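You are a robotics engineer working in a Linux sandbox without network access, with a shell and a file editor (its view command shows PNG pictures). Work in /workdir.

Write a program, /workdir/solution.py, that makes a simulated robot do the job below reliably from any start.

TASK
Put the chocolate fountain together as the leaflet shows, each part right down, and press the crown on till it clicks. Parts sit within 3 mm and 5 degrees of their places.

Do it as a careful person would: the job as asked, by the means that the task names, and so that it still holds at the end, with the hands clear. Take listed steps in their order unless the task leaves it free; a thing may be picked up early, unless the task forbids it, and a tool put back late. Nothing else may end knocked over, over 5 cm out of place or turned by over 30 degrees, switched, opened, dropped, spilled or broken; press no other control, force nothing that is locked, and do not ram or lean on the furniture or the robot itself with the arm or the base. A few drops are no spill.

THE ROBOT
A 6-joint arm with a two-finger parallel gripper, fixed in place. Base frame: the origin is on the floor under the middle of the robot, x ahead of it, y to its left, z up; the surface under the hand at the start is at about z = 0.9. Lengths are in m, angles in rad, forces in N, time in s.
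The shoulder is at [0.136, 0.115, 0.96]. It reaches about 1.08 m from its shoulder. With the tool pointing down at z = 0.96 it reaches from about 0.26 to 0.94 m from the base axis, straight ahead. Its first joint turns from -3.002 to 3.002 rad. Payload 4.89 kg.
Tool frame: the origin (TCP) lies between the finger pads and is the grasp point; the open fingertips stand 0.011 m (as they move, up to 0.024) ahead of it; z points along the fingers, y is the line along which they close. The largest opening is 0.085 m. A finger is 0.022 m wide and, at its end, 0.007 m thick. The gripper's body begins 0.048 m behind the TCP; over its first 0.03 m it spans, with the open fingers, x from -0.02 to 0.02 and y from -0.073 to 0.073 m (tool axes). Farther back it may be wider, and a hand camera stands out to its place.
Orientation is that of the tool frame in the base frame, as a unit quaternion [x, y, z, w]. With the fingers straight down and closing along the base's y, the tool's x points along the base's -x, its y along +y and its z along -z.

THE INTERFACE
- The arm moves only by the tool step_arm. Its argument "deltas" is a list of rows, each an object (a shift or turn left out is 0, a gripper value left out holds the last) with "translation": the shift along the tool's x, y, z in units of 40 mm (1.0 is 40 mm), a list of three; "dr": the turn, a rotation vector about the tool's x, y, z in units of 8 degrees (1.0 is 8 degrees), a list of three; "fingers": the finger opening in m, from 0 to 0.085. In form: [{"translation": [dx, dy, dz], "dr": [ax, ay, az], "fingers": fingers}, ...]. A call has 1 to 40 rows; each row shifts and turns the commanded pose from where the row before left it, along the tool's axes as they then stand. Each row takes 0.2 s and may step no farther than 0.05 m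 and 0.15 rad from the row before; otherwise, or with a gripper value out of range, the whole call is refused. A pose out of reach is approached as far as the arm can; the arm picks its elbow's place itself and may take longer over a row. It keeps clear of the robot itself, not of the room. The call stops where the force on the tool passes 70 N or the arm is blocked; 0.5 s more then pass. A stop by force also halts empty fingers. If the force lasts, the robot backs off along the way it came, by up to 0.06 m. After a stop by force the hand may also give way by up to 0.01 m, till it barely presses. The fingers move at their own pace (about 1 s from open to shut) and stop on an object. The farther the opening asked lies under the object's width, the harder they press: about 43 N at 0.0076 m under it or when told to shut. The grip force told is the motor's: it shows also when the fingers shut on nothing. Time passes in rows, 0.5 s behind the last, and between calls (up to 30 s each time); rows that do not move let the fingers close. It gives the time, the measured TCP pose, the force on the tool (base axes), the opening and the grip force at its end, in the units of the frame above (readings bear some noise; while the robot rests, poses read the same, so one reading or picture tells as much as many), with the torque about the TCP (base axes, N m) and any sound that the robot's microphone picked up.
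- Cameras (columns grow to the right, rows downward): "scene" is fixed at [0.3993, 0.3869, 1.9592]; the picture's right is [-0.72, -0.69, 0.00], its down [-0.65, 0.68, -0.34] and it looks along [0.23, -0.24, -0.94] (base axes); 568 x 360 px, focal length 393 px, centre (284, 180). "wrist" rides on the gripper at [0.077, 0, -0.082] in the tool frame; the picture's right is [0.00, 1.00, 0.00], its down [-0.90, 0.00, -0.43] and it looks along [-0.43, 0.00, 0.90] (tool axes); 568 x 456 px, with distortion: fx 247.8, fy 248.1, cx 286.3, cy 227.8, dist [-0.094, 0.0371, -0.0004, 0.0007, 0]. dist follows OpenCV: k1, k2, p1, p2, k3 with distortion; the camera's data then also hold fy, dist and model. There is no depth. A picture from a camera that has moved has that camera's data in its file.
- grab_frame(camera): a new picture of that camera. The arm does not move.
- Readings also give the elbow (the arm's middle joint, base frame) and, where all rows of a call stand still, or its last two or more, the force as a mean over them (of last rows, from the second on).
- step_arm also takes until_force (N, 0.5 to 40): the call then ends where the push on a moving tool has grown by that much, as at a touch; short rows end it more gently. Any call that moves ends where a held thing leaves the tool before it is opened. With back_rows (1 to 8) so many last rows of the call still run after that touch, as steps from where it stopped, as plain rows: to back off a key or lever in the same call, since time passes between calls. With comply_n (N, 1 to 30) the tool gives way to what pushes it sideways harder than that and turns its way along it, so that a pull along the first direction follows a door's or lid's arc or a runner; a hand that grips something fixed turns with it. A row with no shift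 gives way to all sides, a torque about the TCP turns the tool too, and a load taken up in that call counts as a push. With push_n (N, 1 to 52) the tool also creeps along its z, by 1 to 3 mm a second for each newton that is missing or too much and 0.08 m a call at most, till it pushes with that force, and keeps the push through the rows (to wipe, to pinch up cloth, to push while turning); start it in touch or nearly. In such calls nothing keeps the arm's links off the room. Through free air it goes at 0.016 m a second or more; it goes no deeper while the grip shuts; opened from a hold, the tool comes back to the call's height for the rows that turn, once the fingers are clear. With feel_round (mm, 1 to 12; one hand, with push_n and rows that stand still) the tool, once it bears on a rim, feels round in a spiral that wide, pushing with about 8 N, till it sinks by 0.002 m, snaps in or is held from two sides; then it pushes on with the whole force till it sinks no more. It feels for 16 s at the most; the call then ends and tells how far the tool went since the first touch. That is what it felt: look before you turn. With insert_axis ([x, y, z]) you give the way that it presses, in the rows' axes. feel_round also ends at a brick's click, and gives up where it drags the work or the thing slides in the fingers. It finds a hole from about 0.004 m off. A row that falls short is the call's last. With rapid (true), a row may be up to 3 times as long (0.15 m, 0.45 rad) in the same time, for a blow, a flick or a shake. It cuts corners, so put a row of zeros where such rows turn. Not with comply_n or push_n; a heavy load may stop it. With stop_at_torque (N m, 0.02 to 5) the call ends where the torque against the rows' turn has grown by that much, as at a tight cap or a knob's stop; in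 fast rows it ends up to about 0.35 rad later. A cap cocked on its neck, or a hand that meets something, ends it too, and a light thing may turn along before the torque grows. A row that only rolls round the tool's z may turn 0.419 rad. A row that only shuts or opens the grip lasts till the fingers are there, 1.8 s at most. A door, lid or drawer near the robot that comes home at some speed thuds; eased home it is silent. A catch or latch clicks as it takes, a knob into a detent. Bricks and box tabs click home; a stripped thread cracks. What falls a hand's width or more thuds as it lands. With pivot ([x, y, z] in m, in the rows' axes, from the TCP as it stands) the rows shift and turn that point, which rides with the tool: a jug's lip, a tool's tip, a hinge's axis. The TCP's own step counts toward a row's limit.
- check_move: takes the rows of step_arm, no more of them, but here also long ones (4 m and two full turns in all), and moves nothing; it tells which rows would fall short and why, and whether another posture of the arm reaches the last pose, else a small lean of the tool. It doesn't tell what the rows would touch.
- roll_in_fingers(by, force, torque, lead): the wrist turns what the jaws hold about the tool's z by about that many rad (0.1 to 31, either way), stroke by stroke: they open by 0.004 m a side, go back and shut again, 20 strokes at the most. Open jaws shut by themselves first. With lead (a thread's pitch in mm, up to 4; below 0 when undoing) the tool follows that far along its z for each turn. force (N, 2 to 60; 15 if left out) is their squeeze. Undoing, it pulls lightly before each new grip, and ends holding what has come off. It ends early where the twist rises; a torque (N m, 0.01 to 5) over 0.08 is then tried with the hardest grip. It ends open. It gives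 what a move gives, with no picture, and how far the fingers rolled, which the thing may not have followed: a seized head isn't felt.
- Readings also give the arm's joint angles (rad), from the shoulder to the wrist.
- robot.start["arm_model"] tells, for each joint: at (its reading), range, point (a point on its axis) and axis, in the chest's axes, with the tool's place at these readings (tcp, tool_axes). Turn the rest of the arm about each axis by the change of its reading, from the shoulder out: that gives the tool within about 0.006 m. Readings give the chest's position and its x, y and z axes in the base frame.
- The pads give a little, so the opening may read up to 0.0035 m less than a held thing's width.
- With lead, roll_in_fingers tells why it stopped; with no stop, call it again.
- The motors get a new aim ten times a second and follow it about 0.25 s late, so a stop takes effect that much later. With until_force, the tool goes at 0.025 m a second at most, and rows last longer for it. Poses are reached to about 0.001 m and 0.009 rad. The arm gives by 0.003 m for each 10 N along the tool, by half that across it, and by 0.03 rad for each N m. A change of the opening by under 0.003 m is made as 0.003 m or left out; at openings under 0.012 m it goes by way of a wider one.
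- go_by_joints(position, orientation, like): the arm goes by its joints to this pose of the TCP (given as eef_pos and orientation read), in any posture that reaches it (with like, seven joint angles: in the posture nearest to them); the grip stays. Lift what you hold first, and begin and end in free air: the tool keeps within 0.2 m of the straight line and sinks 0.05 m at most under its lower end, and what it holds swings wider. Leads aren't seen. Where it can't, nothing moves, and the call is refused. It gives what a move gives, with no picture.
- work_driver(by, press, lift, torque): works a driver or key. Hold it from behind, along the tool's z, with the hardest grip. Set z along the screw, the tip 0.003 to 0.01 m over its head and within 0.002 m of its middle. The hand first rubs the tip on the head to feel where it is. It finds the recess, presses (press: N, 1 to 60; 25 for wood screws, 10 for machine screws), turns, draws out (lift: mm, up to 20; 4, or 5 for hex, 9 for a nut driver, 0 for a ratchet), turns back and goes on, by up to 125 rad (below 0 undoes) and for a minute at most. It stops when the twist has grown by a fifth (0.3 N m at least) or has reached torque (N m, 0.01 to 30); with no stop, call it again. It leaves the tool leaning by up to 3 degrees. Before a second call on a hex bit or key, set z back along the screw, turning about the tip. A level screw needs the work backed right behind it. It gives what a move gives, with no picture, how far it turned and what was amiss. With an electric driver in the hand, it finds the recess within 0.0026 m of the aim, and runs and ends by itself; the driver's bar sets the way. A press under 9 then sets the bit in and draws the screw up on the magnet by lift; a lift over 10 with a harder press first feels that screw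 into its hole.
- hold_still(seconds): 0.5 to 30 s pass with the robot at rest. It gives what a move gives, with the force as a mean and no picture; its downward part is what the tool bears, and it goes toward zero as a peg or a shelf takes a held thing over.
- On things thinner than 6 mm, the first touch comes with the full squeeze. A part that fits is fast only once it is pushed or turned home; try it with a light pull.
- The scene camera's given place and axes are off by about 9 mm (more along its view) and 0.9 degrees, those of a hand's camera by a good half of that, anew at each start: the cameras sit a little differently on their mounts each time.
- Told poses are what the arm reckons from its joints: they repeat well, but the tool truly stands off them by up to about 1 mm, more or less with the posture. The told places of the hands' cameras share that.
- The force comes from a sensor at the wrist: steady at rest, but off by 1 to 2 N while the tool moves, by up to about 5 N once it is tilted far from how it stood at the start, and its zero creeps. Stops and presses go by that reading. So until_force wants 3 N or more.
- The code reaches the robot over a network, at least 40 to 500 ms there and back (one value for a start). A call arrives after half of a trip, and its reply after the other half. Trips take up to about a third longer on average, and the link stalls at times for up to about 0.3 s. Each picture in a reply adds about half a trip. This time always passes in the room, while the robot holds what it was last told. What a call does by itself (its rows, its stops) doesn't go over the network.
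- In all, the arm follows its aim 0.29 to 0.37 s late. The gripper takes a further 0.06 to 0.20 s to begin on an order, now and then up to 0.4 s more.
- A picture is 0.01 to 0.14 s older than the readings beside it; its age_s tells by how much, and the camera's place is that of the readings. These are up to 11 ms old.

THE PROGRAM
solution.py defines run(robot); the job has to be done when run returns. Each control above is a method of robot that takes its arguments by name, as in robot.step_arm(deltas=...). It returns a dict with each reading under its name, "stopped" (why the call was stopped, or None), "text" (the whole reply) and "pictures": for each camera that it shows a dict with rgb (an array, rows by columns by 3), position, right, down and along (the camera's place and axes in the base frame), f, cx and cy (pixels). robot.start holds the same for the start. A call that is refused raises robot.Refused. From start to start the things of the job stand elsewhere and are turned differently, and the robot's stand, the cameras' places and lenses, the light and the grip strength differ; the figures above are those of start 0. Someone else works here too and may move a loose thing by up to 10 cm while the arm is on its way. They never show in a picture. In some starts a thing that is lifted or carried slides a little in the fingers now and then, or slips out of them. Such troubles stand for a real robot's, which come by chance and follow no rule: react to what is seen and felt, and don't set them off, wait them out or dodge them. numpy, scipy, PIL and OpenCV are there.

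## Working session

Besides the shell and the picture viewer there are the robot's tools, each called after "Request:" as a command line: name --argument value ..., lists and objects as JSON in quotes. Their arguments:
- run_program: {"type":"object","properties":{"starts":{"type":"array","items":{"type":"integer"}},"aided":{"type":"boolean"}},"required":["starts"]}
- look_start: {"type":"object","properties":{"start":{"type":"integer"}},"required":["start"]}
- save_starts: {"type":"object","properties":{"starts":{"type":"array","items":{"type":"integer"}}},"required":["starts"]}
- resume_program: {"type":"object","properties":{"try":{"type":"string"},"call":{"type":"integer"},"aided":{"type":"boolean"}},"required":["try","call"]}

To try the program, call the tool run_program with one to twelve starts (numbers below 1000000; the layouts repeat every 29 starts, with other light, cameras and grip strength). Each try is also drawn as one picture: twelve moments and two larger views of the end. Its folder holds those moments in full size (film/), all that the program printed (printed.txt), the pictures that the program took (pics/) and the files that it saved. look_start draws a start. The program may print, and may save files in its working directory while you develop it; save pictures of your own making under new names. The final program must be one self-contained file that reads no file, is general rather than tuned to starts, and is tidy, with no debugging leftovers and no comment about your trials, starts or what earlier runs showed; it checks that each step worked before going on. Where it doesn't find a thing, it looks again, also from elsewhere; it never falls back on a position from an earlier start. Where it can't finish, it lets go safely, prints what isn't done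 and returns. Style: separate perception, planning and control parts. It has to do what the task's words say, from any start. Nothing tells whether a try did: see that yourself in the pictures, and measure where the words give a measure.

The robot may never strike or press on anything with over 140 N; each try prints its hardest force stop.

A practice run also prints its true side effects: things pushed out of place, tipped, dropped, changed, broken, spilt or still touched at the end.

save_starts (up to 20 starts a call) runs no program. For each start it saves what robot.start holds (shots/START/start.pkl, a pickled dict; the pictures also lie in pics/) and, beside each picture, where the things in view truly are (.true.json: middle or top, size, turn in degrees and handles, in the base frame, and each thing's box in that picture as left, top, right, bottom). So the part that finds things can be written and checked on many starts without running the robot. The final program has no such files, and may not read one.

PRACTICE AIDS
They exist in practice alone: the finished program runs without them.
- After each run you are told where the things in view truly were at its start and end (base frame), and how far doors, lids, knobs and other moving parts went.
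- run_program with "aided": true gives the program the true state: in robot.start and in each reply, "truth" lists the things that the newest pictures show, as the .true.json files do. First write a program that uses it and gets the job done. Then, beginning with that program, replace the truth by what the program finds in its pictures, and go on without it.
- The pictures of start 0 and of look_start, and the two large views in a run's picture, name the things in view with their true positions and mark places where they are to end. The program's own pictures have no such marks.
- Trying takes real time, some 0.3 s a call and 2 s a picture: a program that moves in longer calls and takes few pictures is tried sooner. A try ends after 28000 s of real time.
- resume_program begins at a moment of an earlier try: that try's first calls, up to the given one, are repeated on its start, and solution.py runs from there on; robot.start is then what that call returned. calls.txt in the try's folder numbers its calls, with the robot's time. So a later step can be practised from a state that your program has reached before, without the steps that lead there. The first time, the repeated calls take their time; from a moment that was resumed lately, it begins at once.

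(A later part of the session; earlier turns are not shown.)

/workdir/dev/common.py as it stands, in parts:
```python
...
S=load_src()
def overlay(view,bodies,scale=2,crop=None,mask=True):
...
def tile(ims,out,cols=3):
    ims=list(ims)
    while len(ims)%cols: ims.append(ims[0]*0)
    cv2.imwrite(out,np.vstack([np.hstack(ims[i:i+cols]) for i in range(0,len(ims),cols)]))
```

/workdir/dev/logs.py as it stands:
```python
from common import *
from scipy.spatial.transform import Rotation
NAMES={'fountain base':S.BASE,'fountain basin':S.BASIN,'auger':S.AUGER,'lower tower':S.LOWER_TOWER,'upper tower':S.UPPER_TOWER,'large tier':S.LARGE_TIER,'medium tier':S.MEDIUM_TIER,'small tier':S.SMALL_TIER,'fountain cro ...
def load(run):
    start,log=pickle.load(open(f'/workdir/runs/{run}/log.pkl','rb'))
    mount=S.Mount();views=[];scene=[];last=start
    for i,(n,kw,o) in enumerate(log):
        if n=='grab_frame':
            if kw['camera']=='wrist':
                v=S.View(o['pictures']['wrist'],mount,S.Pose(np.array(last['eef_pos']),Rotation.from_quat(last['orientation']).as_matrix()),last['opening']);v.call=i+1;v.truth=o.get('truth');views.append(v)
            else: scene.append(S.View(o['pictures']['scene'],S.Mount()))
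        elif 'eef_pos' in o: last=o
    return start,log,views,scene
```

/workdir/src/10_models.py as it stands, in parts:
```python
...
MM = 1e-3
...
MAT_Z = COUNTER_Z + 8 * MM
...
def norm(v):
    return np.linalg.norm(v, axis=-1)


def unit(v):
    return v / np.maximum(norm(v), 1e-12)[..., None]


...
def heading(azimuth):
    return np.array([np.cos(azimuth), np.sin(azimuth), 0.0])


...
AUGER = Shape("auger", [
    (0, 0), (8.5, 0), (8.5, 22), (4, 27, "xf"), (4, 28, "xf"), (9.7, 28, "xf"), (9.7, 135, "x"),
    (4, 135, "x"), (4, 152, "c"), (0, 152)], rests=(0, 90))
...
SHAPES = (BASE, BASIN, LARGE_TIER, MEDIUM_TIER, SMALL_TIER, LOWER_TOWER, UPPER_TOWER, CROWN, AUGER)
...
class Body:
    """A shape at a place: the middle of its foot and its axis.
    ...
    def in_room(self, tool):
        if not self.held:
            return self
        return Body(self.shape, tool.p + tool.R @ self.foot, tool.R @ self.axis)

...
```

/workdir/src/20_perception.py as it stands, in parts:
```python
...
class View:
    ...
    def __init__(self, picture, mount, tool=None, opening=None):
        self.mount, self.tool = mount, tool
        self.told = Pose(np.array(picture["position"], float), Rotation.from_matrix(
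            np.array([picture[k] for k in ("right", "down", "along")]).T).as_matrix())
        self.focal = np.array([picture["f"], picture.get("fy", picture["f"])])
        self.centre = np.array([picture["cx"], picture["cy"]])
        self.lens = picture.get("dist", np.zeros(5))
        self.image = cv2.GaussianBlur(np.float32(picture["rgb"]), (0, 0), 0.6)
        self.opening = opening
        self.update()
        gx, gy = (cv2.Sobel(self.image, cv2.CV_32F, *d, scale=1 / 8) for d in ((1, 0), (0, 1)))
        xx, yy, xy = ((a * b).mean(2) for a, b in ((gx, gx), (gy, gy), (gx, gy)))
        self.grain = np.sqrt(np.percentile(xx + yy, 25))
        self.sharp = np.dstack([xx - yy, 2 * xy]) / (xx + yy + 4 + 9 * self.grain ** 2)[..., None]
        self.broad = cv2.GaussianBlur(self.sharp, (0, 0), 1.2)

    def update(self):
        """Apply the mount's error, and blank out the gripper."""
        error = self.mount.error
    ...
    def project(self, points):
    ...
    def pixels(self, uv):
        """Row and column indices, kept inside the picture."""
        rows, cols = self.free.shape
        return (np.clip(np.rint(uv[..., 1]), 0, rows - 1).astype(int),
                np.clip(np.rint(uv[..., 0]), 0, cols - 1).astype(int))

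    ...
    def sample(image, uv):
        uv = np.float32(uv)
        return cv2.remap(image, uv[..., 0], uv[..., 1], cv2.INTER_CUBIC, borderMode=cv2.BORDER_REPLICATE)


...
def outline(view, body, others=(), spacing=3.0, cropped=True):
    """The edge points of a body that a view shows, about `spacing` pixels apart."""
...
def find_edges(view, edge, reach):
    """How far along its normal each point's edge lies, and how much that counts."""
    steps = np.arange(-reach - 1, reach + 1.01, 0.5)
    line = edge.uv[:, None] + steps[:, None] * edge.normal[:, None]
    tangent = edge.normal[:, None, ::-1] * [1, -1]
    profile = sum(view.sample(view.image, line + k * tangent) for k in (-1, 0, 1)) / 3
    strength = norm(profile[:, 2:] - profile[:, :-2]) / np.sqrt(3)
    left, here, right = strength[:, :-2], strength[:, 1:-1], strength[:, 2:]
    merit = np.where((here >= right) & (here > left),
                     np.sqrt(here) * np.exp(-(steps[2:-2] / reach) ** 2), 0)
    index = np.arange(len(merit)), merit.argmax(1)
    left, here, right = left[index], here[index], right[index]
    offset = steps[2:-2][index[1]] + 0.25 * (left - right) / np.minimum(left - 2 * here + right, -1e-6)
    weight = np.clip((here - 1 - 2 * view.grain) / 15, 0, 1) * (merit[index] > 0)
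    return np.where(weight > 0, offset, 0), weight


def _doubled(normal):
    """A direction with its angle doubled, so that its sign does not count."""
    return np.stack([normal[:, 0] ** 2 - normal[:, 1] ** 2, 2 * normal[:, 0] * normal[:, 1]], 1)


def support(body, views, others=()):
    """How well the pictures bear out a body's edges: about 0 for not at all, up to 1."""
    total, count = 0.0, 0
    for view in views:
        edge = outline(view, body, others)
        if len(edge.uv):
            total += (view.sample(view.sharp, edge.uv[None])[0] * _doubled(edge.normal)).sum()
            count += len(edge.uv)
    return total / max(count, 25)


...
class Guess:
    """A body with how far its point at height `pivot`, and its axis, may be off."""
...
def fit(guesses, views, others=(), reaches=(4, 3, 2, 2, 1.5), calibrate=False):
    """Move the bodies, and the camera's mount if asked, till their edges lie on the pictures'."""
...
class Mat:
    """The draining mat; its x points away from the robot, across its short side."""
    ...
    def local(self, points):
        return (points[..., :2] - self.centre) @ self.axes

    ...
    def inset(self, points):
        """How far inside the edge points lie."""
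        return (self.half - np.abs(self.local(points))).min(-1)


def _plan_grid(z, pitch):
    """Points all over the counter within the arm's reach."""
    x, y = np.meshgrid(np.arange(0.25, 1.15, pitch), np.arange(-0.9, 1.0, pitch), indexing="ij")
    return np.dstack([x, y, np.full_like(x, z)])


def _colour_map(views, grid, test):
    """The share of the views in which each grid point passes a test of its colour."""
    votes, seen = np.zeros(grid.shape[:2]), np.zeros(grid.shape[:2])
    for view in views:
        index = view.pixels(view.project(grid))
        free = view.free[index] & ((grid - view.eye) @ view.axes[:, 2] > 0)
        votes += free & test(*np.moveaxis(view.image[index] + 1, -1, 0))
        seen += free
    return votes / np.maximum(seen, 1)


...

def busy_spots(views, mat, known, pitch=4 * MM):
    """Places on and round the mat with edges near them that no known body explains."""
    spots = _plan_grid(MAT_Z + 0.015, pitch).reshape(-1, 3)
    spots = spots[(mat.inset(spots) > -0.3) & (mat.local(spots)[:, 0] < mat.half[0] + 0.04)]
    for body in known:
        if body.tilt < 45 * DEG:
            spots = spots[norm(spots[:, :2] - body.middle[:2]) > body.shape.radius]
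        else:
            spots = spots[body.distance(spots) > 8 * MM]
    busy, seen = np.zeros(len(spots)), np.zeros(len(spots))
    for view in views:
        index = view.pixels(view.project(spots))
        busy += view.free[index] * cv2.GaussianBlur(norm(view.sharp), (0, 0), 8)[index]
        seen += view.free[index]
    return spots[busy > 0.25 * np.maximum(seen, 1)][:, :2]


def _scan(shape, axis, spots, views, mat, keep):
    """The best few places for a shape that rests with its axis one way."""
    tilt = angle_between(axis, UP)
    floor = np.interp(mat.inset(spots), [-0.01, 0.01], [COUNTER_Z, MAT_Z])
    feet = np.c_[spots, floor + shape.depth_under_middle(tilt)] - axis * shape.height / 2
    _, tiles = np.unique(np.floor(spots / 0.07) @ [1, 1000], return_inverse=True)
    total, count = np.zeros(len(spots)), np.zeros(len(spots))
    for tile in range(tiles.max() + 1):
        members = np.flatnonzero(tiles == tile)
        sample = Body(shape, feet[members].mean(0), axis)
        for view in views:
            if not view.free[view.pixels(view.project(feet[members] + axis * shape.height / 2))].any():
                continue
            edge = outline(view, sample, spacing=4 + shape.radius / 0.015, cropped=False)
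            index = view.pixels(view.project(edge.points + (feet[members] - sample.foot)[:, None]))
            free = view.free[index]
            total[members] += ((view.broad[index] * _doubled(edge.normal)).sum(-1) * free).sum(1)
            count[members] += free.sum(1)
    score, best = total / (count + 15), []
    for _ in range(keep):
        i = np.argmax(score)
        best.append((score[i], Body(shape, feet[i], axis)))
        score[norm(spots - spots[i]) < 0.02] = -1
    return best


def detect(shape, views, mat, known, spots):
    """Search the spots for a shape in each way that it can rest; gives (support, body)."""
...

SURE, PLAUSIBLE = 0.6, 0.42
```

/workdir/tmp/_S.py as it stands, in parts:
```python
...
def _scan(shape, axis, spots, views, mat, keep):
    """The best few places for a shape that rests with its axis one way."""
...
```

```bash
cd /workdir; python3 - <<'E'
p='src/20_perception.py';s=open(p).read()
s=s.replace('''        self.broad = cv2.GaussianBlur(self.sharp, (0, 0), 1.2)
''','''        self.broad = cv2.GaussianBlur(self.sharp, (0, 0), 1.2)
        self.busy = ndimage.maximum_filter(np.sqrt(xx + yy), 15) > 8 + 2 * self.grain
        self.white = cv2.GaussianBlur(self.image.min(2), (0, 0), 1.0)
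''')
s=s.replace('''def support(body, views, others=()):
    """How well the pictures bear out a body's edges: about 0 for not at all, up to 1."""
    total, count = 0.0, 0
    for view in views:
        edge = outline(view, body, others)
        if len(edge.uv):
            total += (view.sample(view.sharp, edge.uv[None])[0] * _doubled(edge.normal)).sum()
            count += len(edge.uv)
    return total / max(count, 25)
''','''def _streak(view, feet, axis):
    """How much whiter than both its sides the middle line of augers is: (sums, counts)."""
    line = feet[:, None] + np.linspace(0.05, 0.95, 20)[:, None] * AUGER.height * axis
    aside = unit(np.cross(line - view.eye, axis)) * 1.5 * AUGER.radius
    middle, left, right = (view.pixels(view.project(line + k * aside)) for k in (0, -1, 1))
    step = view.white[middle] - np.maximum(view.white[left], view.white[right])
    return (np.clip(step / 25, -1, 1) * view.free[middle]).sum(1), view.free[middle].sum(1)


def support(body, views, others=()):
    """How well the pictures bear out a body: about 0 for not at all, up to 1."""
    total, count = 0.0, 0
    for view in views:
        edge = outline(view, body, others)
        if len(edge.uv):
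            total += (view.sample(view.sharp, edge.uv[None])[0] * _doubled(edge.normal)).sum()
            count += len(edge.uv)
        if body.shape is AUGER:
            placed = body.in_room(view.tool)
            sums, counts = _streak(view, placed.foot[None], placed.axis)
            total, count = total + sums[0], count + counts[0]
    return total / (count + 12)
''')
a=s.index('def _colour_map');b=s.index('def busy_spots')
s=s[:a]+'''def _colour_map(views, grid, measure):
    """The mean over the views of a measure of each grid point's colour."""
    total, seen = np.zeros(grid.shape[:2]), np.zeros(grid.shape[:2])
    for view in views:
        index = view.pixels(view.project(grid))
        free = view.free[index] & ((grid - view.eye) @ view.axes[:, 2] > 0)
        total += free * measure(*np.moveaxis(view.image[index] + 1, -1, 0))
        seen += free
    return total / np.maximum(seen, 1)


def _blueness(red, green, blue):
    return np.clip(np.log(blue / red), 0, 1) * (green > 1.04 * red) * (blue > 0.95 * green) * (blue > 45)


def _redness(red, green, blue):
    return (red > 1.9 * green) & (blue > 0.62 * green) & (red > 60)


def _largest_patch(mask):
    labels, _ = ndimage.label(ndimage.binary_opening(mask, np.ones((3, 3))))
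    return labels == 1 + np.argmax(np.bincount(labels.ravel(), minlength=2)[1:])


def find_mat(views, pitch=4 * MM):
    """The blue mat, or None."""
    grid = _plan_grid(MAT_Z, pitch)
    blue = _colour_map(views, grid, _blueness)
    patch = _largest_patch(blue > 0.1)
    if patch.sum() * pitch ** 2 < 0.08:
        return None
    points = grid[_largest_patch(blue > 0.55 * np.median(blue[patch]))][:, :2]
    corners = cv2.boxPoints(cv2.minAreaRect(np.float32(points)))
    short = unit(min(corners[1] - corners[0], corners[2] - corners[1], key=norm))
    short = short * np.sign(short @ corners.mean(0))
    axes = np.array([short, [-short[1], short[0]]], float).T
    low, high = np.percentile(points @ axes, [0.3, 99.7], axis=0)
    return Mat(axes @ (low + high) / 2, axes, (high - low + pitch) / 2)


def find_red_patch(views, mat):
    """Roughly where the red base stands, or None."""
    grid = _plan_grid(MAT_Z + 0.06, 5 * MM)
    near = (mat.inset(grid) > -0.2) & (mat.local(grid)[..., 0] < mat.half[0])
    red = ndimage.gaussian_filter(_colour_map(views, grid, _redness) * near, 7)
    best = np.unravel_index(np.argmax(red), red.shape)
    return grid[best][:2] if red[best] > 0.3 else None


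'''+s[b:]
s=s.replace('''def busy_spots(views, mat, known, pitch=4 * MM):''','''def busy_spots(views, mat, known, margin, pitch=4 * MM):''')
s=s.replace("(mat.inset(spots) > -0.3) & (mat.local(spots)[:, 0] < mat.half[0] + 0.04)","(mat.inset(spots) > -margin) & (mat.local(spots)[:, 0] < mat.half[0] + 0.02)")
s=s.replace('''        busy += view.free[index] * cv2.GaussianBlur(norm(view.sharp), (0, 0), 8)[index]
        seen += view.free[index]
    return spots[busy > 0.25 * np.maximum(seen, 1)][:, :2]''','''        busy += view.free[index] & view.busy[index]
        seen += view.free[index]
    return spots[busy > 0.45 * np.maximum(seen, 1)][:, :2]''')
s=s.replace('''            edge = outline(view, sample, spacing=4''','''            if shape is AUGER:
                sums, counts = _streak(view, feet[members], axis)
                total[members] += sums
                count[members] += counts
                continue
            edge = outline(view, sample, spacing=4''')
open(p,'w').write(s)
E
cd dev; cat > t4.py <<'E'
from logs import *
import time
def go(run,draw=False):
  start,log,views,scene=load(run)
  T={NAMES[t['name']]:t for t in start['truth'] if t['name'] in NAMES}
  mat=S.find_mat(views[:3]);m0=S.find_mat(scene)
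  xy=S.find_red_patch(views[:3],mat)
  g=np.stack(np.meshgrid(np.arange(-.05,.051,.004),np.arange(-.05,.051,.004)),-1).reshape(-1,2)+xy
  t=time.time()
  s,base=S.detect(S.BASE,views[:3],mat,[],g)
  base,=S.fit([S.Guess(base,10e-3,5*S.DEG,.05)],views,reaches=(12,10,8,6,4,3,2,2,1.5),calibrate=True)
  known=[base];mat=S.find_mat(views[:3])
  print(run,len(views),'mat',mat.centre*1000,mat.half*1000,'scene',m0.centre*1000,m0.half*1000,'inset',mat.inset(base.foot).round(3),round(S.support(base,views),2))
  out=[]
  for sh in S.SHAPES[1:]:
    spots=S.busy_spots(views,mat,known,.2)
    s,b=S.detect(sh,views,mat,known,spots)
    if b is not None: known.append(b)
    else: print('NONE',sh.name)
  known=S.fit([S.Guess(b) for b in known],views,calibrate=True)
  print('  ',' | '.join(f"{b.shape.name[:5]} {S.norm(b.middle-T[b.shape]['centre'])*1000:.1f} {b.tilt/S.DEG-T[b.shape]['tilt']:.0f} s{S.support(b,views,known):.2f}" for b in known),len(spots),round(time.time()-t))
  if draw: tile([overlay(v,known,1) for v in views],'/workdir/tmp/a.png',3)
for r in sys.argv[1:]: go(r,len(sys.argv)==2)
E
export OMP_NUM_THREADS=1 OPENBLAS_NUM_THREADS=1; cd ../runs; L=(007_* 008_*); cd ../dev; python3 t4.py ${L[@]:0:7} > ../tmp/o1 2>&1 & sleep 1; python3 t4.py ${L[@]:7} > ../tmp/o2 2>&1; wait; cat ../tmp/o1 ../tmp/o2
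```

```text
007_start21 8 mat [662. 166.] [158. 384.] scene [556.   111.91] [236.   437.91] inset 0.094 0.84
   base 0.9 0 s0.84 | basin 1.1 0 s0.87 | large 0.8 1 s0.80 | mediu 0.8 1 s0.80 | small 0.9 1 s0.76 | lower 1.0 0 s0.77 | upper 2.2 -1 s0.58 | crown 0.9 -2 s0.64 | auger 1.2 0 s0.79 12162 35
007_start8 8 mat [712. 220.] [156. 386.] scene [722. 212.] [154. 378.] inset 0.11 0.88
   base 0.7 0 s0.87 | basin 0.6 1 s0.85 | large 1.1 1 s0.87 | mediu 1.7 1 s0.89 | small 1.4 3 s0.80 | lower 3.7 3 s0.56 | upper 1.1 1 s0.59 | crown 0.2 1 s0.61 | auger 1.6 0 s0.78 12189 71
008_start0 8 mat [756. 150.] [156. 384.] scene [758. 168.] [154. 378.] inset 0.058 0.88
   base 0.7 0 s0.88 | basin 1.5 1 s0.84 | large 0.9 0 s0.82 | mediu 0.9 1 s0.86 | small 0.8 2 s0.81 | lower 1.1 1 s0.67 | upper 0.8 0 s0.62 | crown 1.0 -2 s0.78 | auger 1.3 0 s0.76 13135 14
008_start11 8 mat [812. 270.] [156. 384.] scene [809.65 302.3 ] [157.99 383.25] inset 0.133 0.86
   base 0.4 0 s0.86 | basin 1.5 1 s0.85 | large 0.3 0 s0.89 | mediu 0.2 -0 s0.81 | small 0.8 2 s0.79 | lower 0.4 0 s0.78 | upper 0.8 0 s0.70 | crown 0.8 1 s0.79 | auger 3.7 3 s0.61 13335 25
008_start12 8 mat [763.92 171.57] [157.36 386.66] scene [756.92 178.21] [157.95 387.83] inset 0.003 0.85
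   base 0.2 0 s0.85 | basin 0.8 1 s0.84 | large 0.8 0 s0.84 | mediu 0.5 1 s0.83 | small 0.9 1 s0.78 | lower 0.2 0 s0.74 | upper 0.9 0 s0.69 | crown 0.7 1 s0.75 | auger 0.6 0 s0.76 13557 11
008_start15 8 mat [714. 170.] [158. 384.] scene [737.3  164.27] [158.07 385.93] inset 0.087 0.88
   base 0.9 0 s0.88 | basin 1.7 1 s0.85 | large 0.8 1 s0.77 | mediu 1.5 1 s0.78 | small 1.8 3 s0.78 | lower 1.0 0 s0.71 | upper 1.0 0 s0.65 | crown 0.9 0 s0.73 | auger 1.0 0 s0.82 11116 10
008_start16 8 mat [807.18 113.55] [158.23 383.8 ] scene [806.58  98.97] [159.53 385.94] inset 0.115 0.82
   base 1.3 0 s0.83 | basin 0.8 0 s0.83 | large 1.6 1 s0.76 | mediu 1.4 1 s0.79 | small 1.7 5 s0.71 | lower 0.9 0 s0.71 | upper 0.8 1 s0.61 | crown 1.4 2 s0.77 | auger 1.4 0 s0.80 13132 35
008_start2 8 mat [810. 168.] [158. 386.] scene [813.57 154.87] [156.04 380.2 ] inset 0.014 0.88
   base 1.1 1 s0.88 | basin 2.8 1 s0.86 | large 1.1 0 s0.84 | mediu 0.7 0 s0.87 | small 1.5 2 s0.80 | lower 1.6 0 s0.74 | upper 1.8 0 s0.71 | crown 1.4 1 s0.75 | auger 1.8 1 s0.79 15744 12
008_start23 8 mat [810. 216.] [158. 386.] scene [810.36 217.74] [155.31 379.93] inset 0.116 0.65
   base 2.9 1 s0.68 | basin 2.7 0 s0.69 | large 2.8 1 s0.80 | mediu 3.4 1 s0.73 | small 2.8 2 s0.70 | lower 2.8 -1 s0.48 | upper 2.8 0 s0.44 | crown 3.0 2 s0.66 | auger 3.4 0 s0.60 12240 64
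008_start26 8 mat [708. 168.] [156. 386.] scene [714. 174.] [154. 384.] inset 0.033 0.6
   base 3.9 1 s0.61 | basin 2.8 1 s0.71 | large 4.5 1 s0.73 | mediu 5.7 1 s0.65 | small 3.8 2 s0.59 | lower 4.1 0 s0.45 | upper 4.0 0 s0.51 | crown 4.1 1 s0.51 | auger 4.1 1 s0.64 13642 108
008_start5 8 mat [762. 266.] [158. 384.] scene [776. 276.] [160. 394.] inset 0.01 0.86
   base 0.8 -0 s0.86 | basin 1.2 1 s0.84 | large 0.8 1 s0.80 | mediu 5.8 -3 s0.76 | small 1.0 2 s0.81 | lower 1.0 0 s0.59 | upper 0.8 0 s0.65 | crown 0.7 1 s0.76 | auger 0.6 1 s0.81 12238 27
008_start6 8 mat [812. 168.] [156. 382.] scene [836.05 161.56] [162.71 394.44] inset 0.121 0.87
   base 1.2 0 s0.87 | basin 1.2 0 s0.85 | large 0.9 1 s0.83 | mediu 1.2 1 s0.87 | small 2.4 4 s0.77 | lower 1.5 1 s0.70 | upper 1.1 1 s0.62 | crown 0.9 3 s0.77 | auger 0.9 0 s0.75 11457 10
008_start7 8 mat [750.53 359.23] [157.91 385.5 ] scene [738.02 367.96] [154.95 381.29] inset 0.085 0.84
   base 0.3 0 s0.84 | basin 1.1 1 s0.81 | large 0.2 0 s0.82 | mediu 1.1 2 s0.85 | small 0.6 7 s0.74 | lower 0.5 1 s0.67 | upper 1.0 0 s0.61 | crown 1.1 4 s0.71 | auger 0.7 0 s0.70 12781 11
008_start9 8 mat [762. 120.] [158. 386.] scene [752. 134.] [156. 384.] inset 0.065 0.86
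   base 0.6 0 s0.86 | basin 1.5 1 s0.82 | large 1.0 0 s0.84 | mediu 0.9 1 s0.88 | small 1.2 3 s0.82 | lower 0.8 0 s0.61 | upper 385.5 5 s0.35 | crown 0.8 1 s0.74 | auger 1.7 0 s0.80 13954 59
```

```bash
cd /workdir/dev; cat > t5.py <<'E'
from logs import *
def prep(run):
  start,log,views,scene=load(run)
  T={NAMES[t['name']]:t for t in start['truth'] if t['name'] in NAMES}
  known=[S.Body(sh,np.array(t['centre'])-[0,0,sh.height/2],S.UP) for sh,t in T.items() if t['tilt']==0]
  known=S.fit([S.Guess(b,.4e-3,.2*S.DEG) for b in known],views,reaches=(12,10,8,8,6,6,4,4,3,2,2,1.5),calibrate=True)
  print(run,views[0].mount.error*[1e3,1e3,1e3,57.3,57.3,57.3],[round(S.support(b,views,known),2) for b in known])
  return views,known,T
def crops(views,known,b,half=45,scale=5):
  out=[]
  for v in views:
    c=v.project(b.middle)
    if not(half<c[0]<568-half and half<c[1]<456-half) or not v.free[v.pixels(c)]: continue
    c=np.int32(c);cr=(c[0]-half,c[1]-half,c[0]+half,c[1]+half)
    out.append(overlay(v,[b],scale,cr,False))
  return out
if __name__=='__main__':
  ims=[]
  for r in ['008_start7','008_start16']:
    views,known,T=prep(r)
    ims+=crops(views,known,[b for b in known if b.shape is S.SMALL_TIER][0],40,5)[:4]
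  prep('008_start23');prep('008_start26')
  views,known,T=prep('008_start9')
  ims+=[overlay(views[i],[],1)[56:456,100:500] for i in (1,2,3,4)]
  tile(ims,'/workdir/tmp/a.png',4)
E
python3 t5.py
```

```text
008_start7 [ 6.55  4.78 -2.25  0.05 -0.17 -0.04] [np.float64(0.84), np.float64(0.81), np.float64(0.7), np.float64(0.67), np.float64(0.61), np.float64(0.82), np.float64(0.84), np.float64(0.74), np.float64(0.69)]
008_start16 [ 2.76  0.47 -4.51  0.37 -0.25  0.14] [np.float64(0.82), np.float64(0.83), np.float64(0.8), np.float64(0.71), np.float64(0.58), np.float64(0.76), np.float64(0.79), np.float64(0.71), np.float64(0.75)]
008_start23 [8.47 1.11 7.54 0.08 0.25 0.21] [np.float64(0.88), np.float64(0.83), np.float64(0.75), np.float64(0.64), np.float64(0.87), np.float64(0.84), np.float64(0.8), np.float64(0.74)]
008_start26 [ 4.62  5.4  11.15 -0.14 -0.06  0.2 ] [np.float64(0.84), np.float64(0.86), np.float64(0.82), np.float64(0.6), np.float64(0.64), np.float64(0.77), np.float64(0.71), np.float64(0.74)]
008_start9 [ 4.24 -3.28 -2.5   0.01 -0.07 -0.22] [np.float64(0.86), np.float64(0.82), np.float64(0.8), np.float64(0.61), np.float64(0.84), np.float64(0.88), np.float64(0.82), np.float64(0.74)]
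```

View /workdir/tmp/a.png

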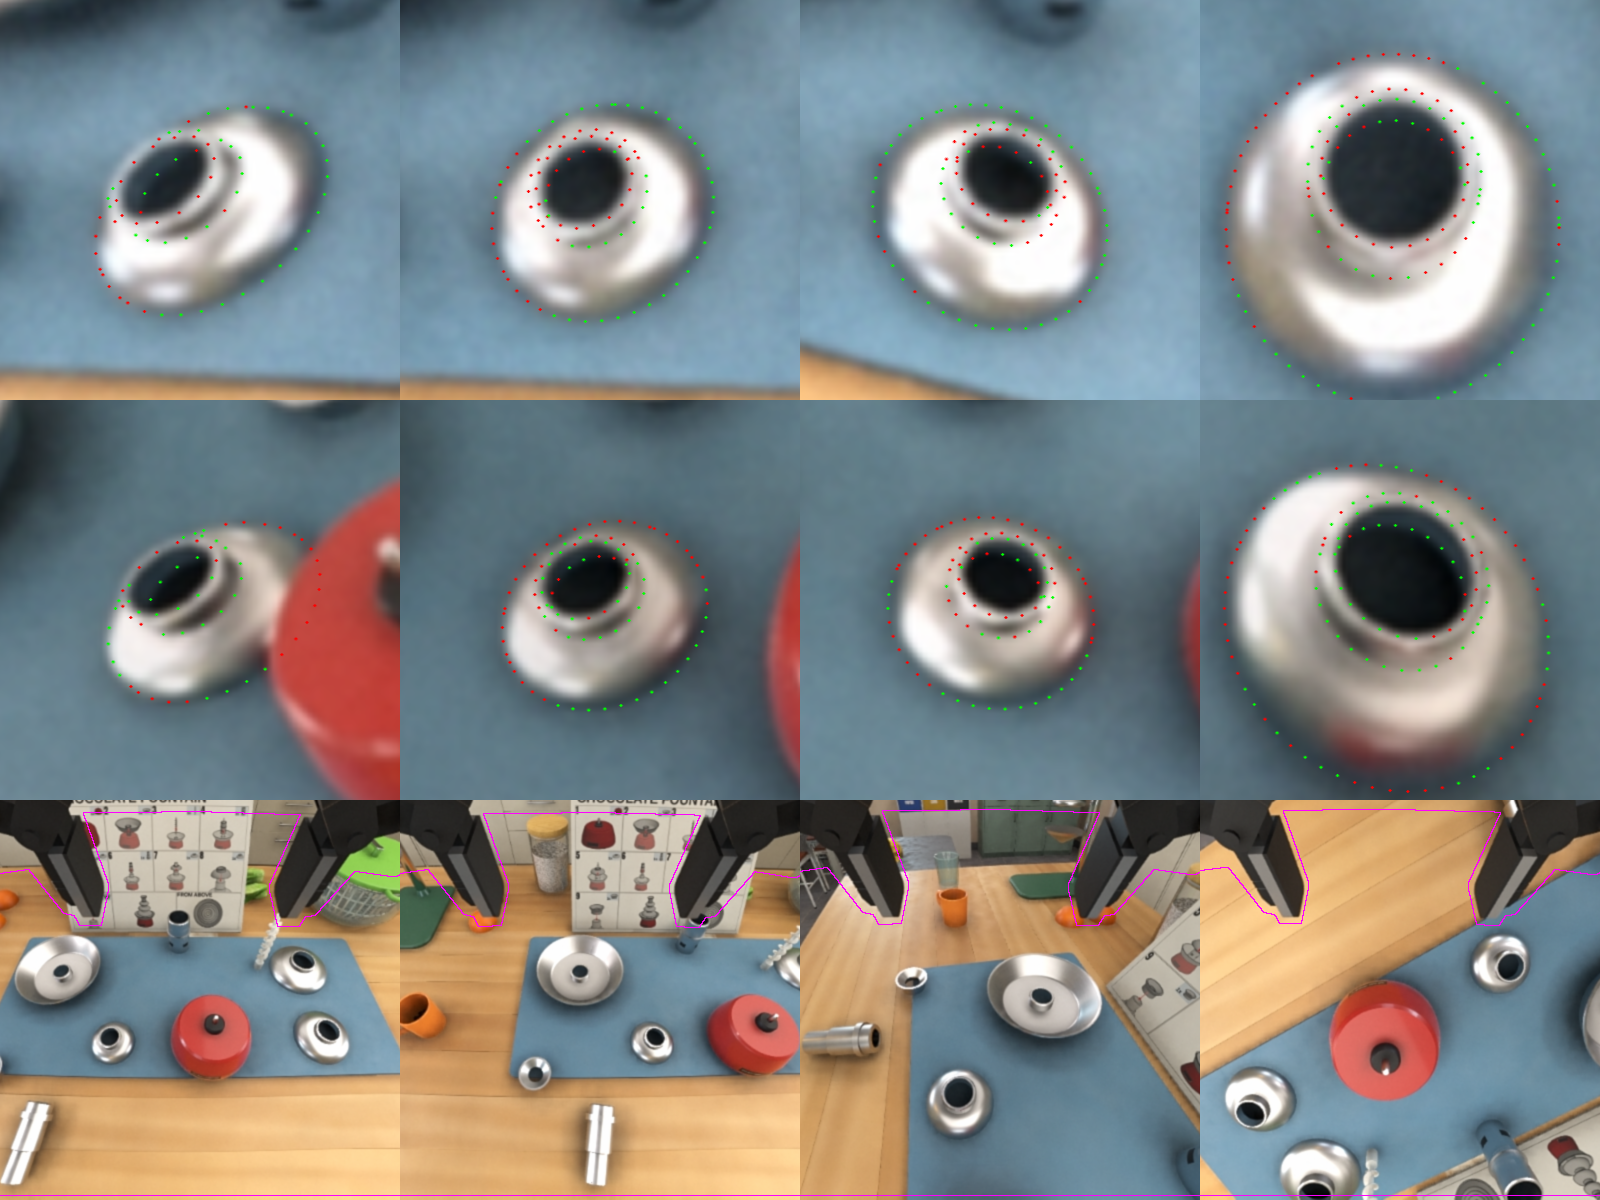

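```bash
cd /workdir/dev; cat > t6.py <<'E'
from t5 import *
import time
views,known,T=prep('008_start9')
mat=S.find_mat(views[:3]);sh=S.UPPER_TOWER
spots=S.busy_spots(views,mat,known,.2);c=np.array(T[sh]['centre'])
print(len(spots),np.sort(S.norm(spots-c[:2]))[:5])
hits=[]
for k in range(24):
    axis=np.sin(sh.rests[1])*S.heading(2*np.pi*k/24)+np.cos(sh.rests[1])*S.UP
    hits+=S._scan(sh,axis,spots,views,mat,2)
for s,b in sorted(hits,key=lambda h:-h[0])[:14]:
    f,=S.fit([S.Guess(b,6e-3,8*S.DEG,sh.height/2)],views,known,(4,3,3,2,2,1.5))
    print(round(s,2),(b.middle-c)*1000,b.axis,'->',(f.middle-c)*1000,f.axis,round(S.support(f,views,known),2))
ims=[]
for v in views[:4]:
    im=overlay(v,[],1,None,False);im[~v.busy[::-1,::-1]]//=3;ims.append(im)
tile(ims,'/workdir/tmp/a.png',2)
E
python3 t6.py
```

```text
008_start9 [ 4.24 -3.28 -2.5   0.01 -0.07 -0.22] [np.float64(0.86), np.float64(0.82), np.float64(0.8), np.float64(0.61), np.float64(0.84), np.float64(0.88), np.float64(0.82), np.float64(0.74)]
14131 [0.   0.   0.   0.   0.01]
0.28 [26.   -2.    0.56] [-1.    0.   -0.09] -> [23.81 -2.23 -1.1 ] [-1.    0.01 -0.06] 0.35
0.26 [ 2.   -2.    0.56] [-1.    0.   -0.09] -> [ 0.67 -1.3  -0.26] [-0.99  0.1  -0.07] 0.56
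0.26 [ 202.   -802.      0.56] [ 0.86  0.5  -0.09] -> [ 203.54 -804.44   -1.86] [ 0.88  0.48 -0.05] 0.29
0.25 [ 210.   -794.      0.56] [-0.96 -0.26 -0.09] -> [ 210.43 -794.35    3.68] [-0.98 -0.18 -0.06] 0.25
0.25 [ 190.   -810.      0.56] [ 0.96  0.26 -0.09] -> [ 189.64 -807.76   -0.01] [ 0.95  0.3  -0.12] 0.29
0.24 [370.    86.     8.56] [ 0.26  0.96 -0.09] -> [370.84  89.72   5.36] [ 0.23  0.96 -0.14] 0.33
0.24 [30.   -6.    0.56] [-0.96 -0.26 -0.09] -> [29.67 -6.07  0.18] [-0.97 -0.23 -0.07] 0.26
0.23 [ 2.   -2.    0.56] [-0.96  0.26 -0.09] -> [ 0.91 -0.5  -1.43] [-0.99  0.14 -0.09] 0.55
0.23 [362.    90.     8.56] [ 0.    1.   -0.09] -> [363.78  88.35  10.33] [ 0.05  1.   -0.05] 0.28
0.22 [378.    86.     8.56] [ 0.5   0.86 -0.09] -> [377.93  88.6    5.79] [ 0.46  0.88 -0.14] 0.3
0.22 [106.   134.     8.56] [ 0.26  0.96 -0.09] -> [105.61 134.83   7.17] [ 0.25  0.97 -0.08] 0.23
0.22 [34.   -6.    0.56] [-0.96  0.26 -0.09] -> [34.17 -7.07  4.14] [-0.96  0.24 -0.1 ] 0.27
0.22 [170.   318.     0.56] [ 0.96 -0.26 -0.09] -> [169.99 318.14   0.21] [ 0.96 -0.25 -0.15] 0.21
0.21 [ 198.   -786.      0.56] [ 0.96  0.26 -0.09] -> [ 199.77 -787.16   -1.76] [ 0.96  0.24 -0.14] 0.22
```

```bash
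cd /workdir; python3 - <<'E'
p='src/20_perception.py';s=open(p).read()
s=s.replace('''        self.white = cv2''','''        self.grey = ndimage.maximum_filter(self.image.min(2) > 0.75 * self.image.max(2), 7)
        self.white = cv2''')
s=s.replace('''    strength = norm(profile[:, 2:] - profile[:, :-2]) / np.sqrt(3)
''','''    slope = profile[:, 2:] - profile[:, :-2]
    strength = norm(slope) / np.sqrt(3)
    crisp = strength - SOFT * norm(ndimage.uniform_filter1d(slope, 13, axis=1)) / np.sqrt(3)
    strength, crisp = strength[:, 6:-6], crisp[:, 7:-7]
    steps = steps[6:-6]
''').replace("steps = np.arange(-reach - 1, reach + 1.01, 0.5)","steps = np.arange(-reach - 4, reach + 4.01, 0.5)")
s=s.replace("np.sqrt(here) * np.exp","np.sqrt(np.maximum(crisp, 0)) * np.exp").replace("np.clip((here - 1 - 2 * view.grain) / 15, 0, 1)","np.clip((crisp[index] - 1 - 2 * view.grain) / FULL, 0, 1)")
s=s.replace("SURE, PLAUSIBLE =","SOFT, FULL = 1, 12\nSURE, PLAUSIBLE =")
open(p,'w').write(s)
E
cd dev; cat > t7.py <<'E'
from t5 import *
D=[prep(r) for r in ['008_start7','008_start16','008_start23','008_start26','008_start0','008_start6','008_start2']]
for soft,full in [(0,15),(1,12),(1,6),(1.4,6),(1.4,12),(1,25)]:
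  S.SOFT,S.FULL=soft,full;E={}
  for views,known,T in D:
    for b in known:
      for v in views:
        if S.norm(v.eye-b.middle)<.33 and len(S.outline(v,b,known).uv)>0.8*len(S.outline(v,b,cropped=False).uv):
          f,=S.fit([S.Guess(b,3e-3,5*S.DEG)],[v],known)
          E.setdefault(b.shape.name,[]).append([S.norm((f.top-b.top)[:2])*1e3,abs(f.top-b.top)[2]*1e3,f.tilt/S.DEG])
  print(soft,full,' '.join(f'{k[:5]}{len(e)} {np.mean(e,0).round(1)}' for k,e in E.items()))
E
python3 t7.py | tail -6
```

```text
0 15 base18 [0.9 0.8 0.4] auger11 [1.4 0.7 0.6] lower9 [1.4 1.8 0.7] small9 [1.4 2.6 2.5] upper3 [2.9 3.3 1.2] mediu3 [0.6 0.5 1. ]
1 12 base18 [0.9 0.7 0.3] auger11 [1.3 0.6 0.6] lower9 [1.5 1.9 0.8] small9 [1.3 2.4 2.5] upper3 [2.9 3.3 1.2] mediu3 [0.9 1.6 1.9]
1 6 base18 [0.8 0.7 0.3] auger11 [1.4 0.7 0.6] lower9 [1.5 1.9 0.8] small9 [1.3 2.3 2.5] upper3 [2.9 3.3 1.1] mediu3 [0.6 0.7 1. ]
1.4 6 base18 [0.9 0.7 0.3] auger11 [1.3 0.6 0.6] lower9 [1.5 1.8 0.8] small9 [1.2 2.2 2.6] upper3 [2.9 3.3 1.2] mediu3 [0.9 1.7 1.8]
1.4 12 base18 [0.8 0.6 0.3] auger11 [1.1 0.5 0.5] lower9 [1.5 1.9 0.8] small9 [1.2 2.1 2.6] upper3 [2.9 3.3 1.2] mediu3 [1.1 2.  2.4]
1 25 base18 [0.8 0.6 0.3] auger11 [1.  0.5 0.5] lower9 [1.5 2.  0.9] small9 [1.3 2.3 2.6] upper3 [2.9 3.3 1.2] mediu3 [1.1 2.  2.5]
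```

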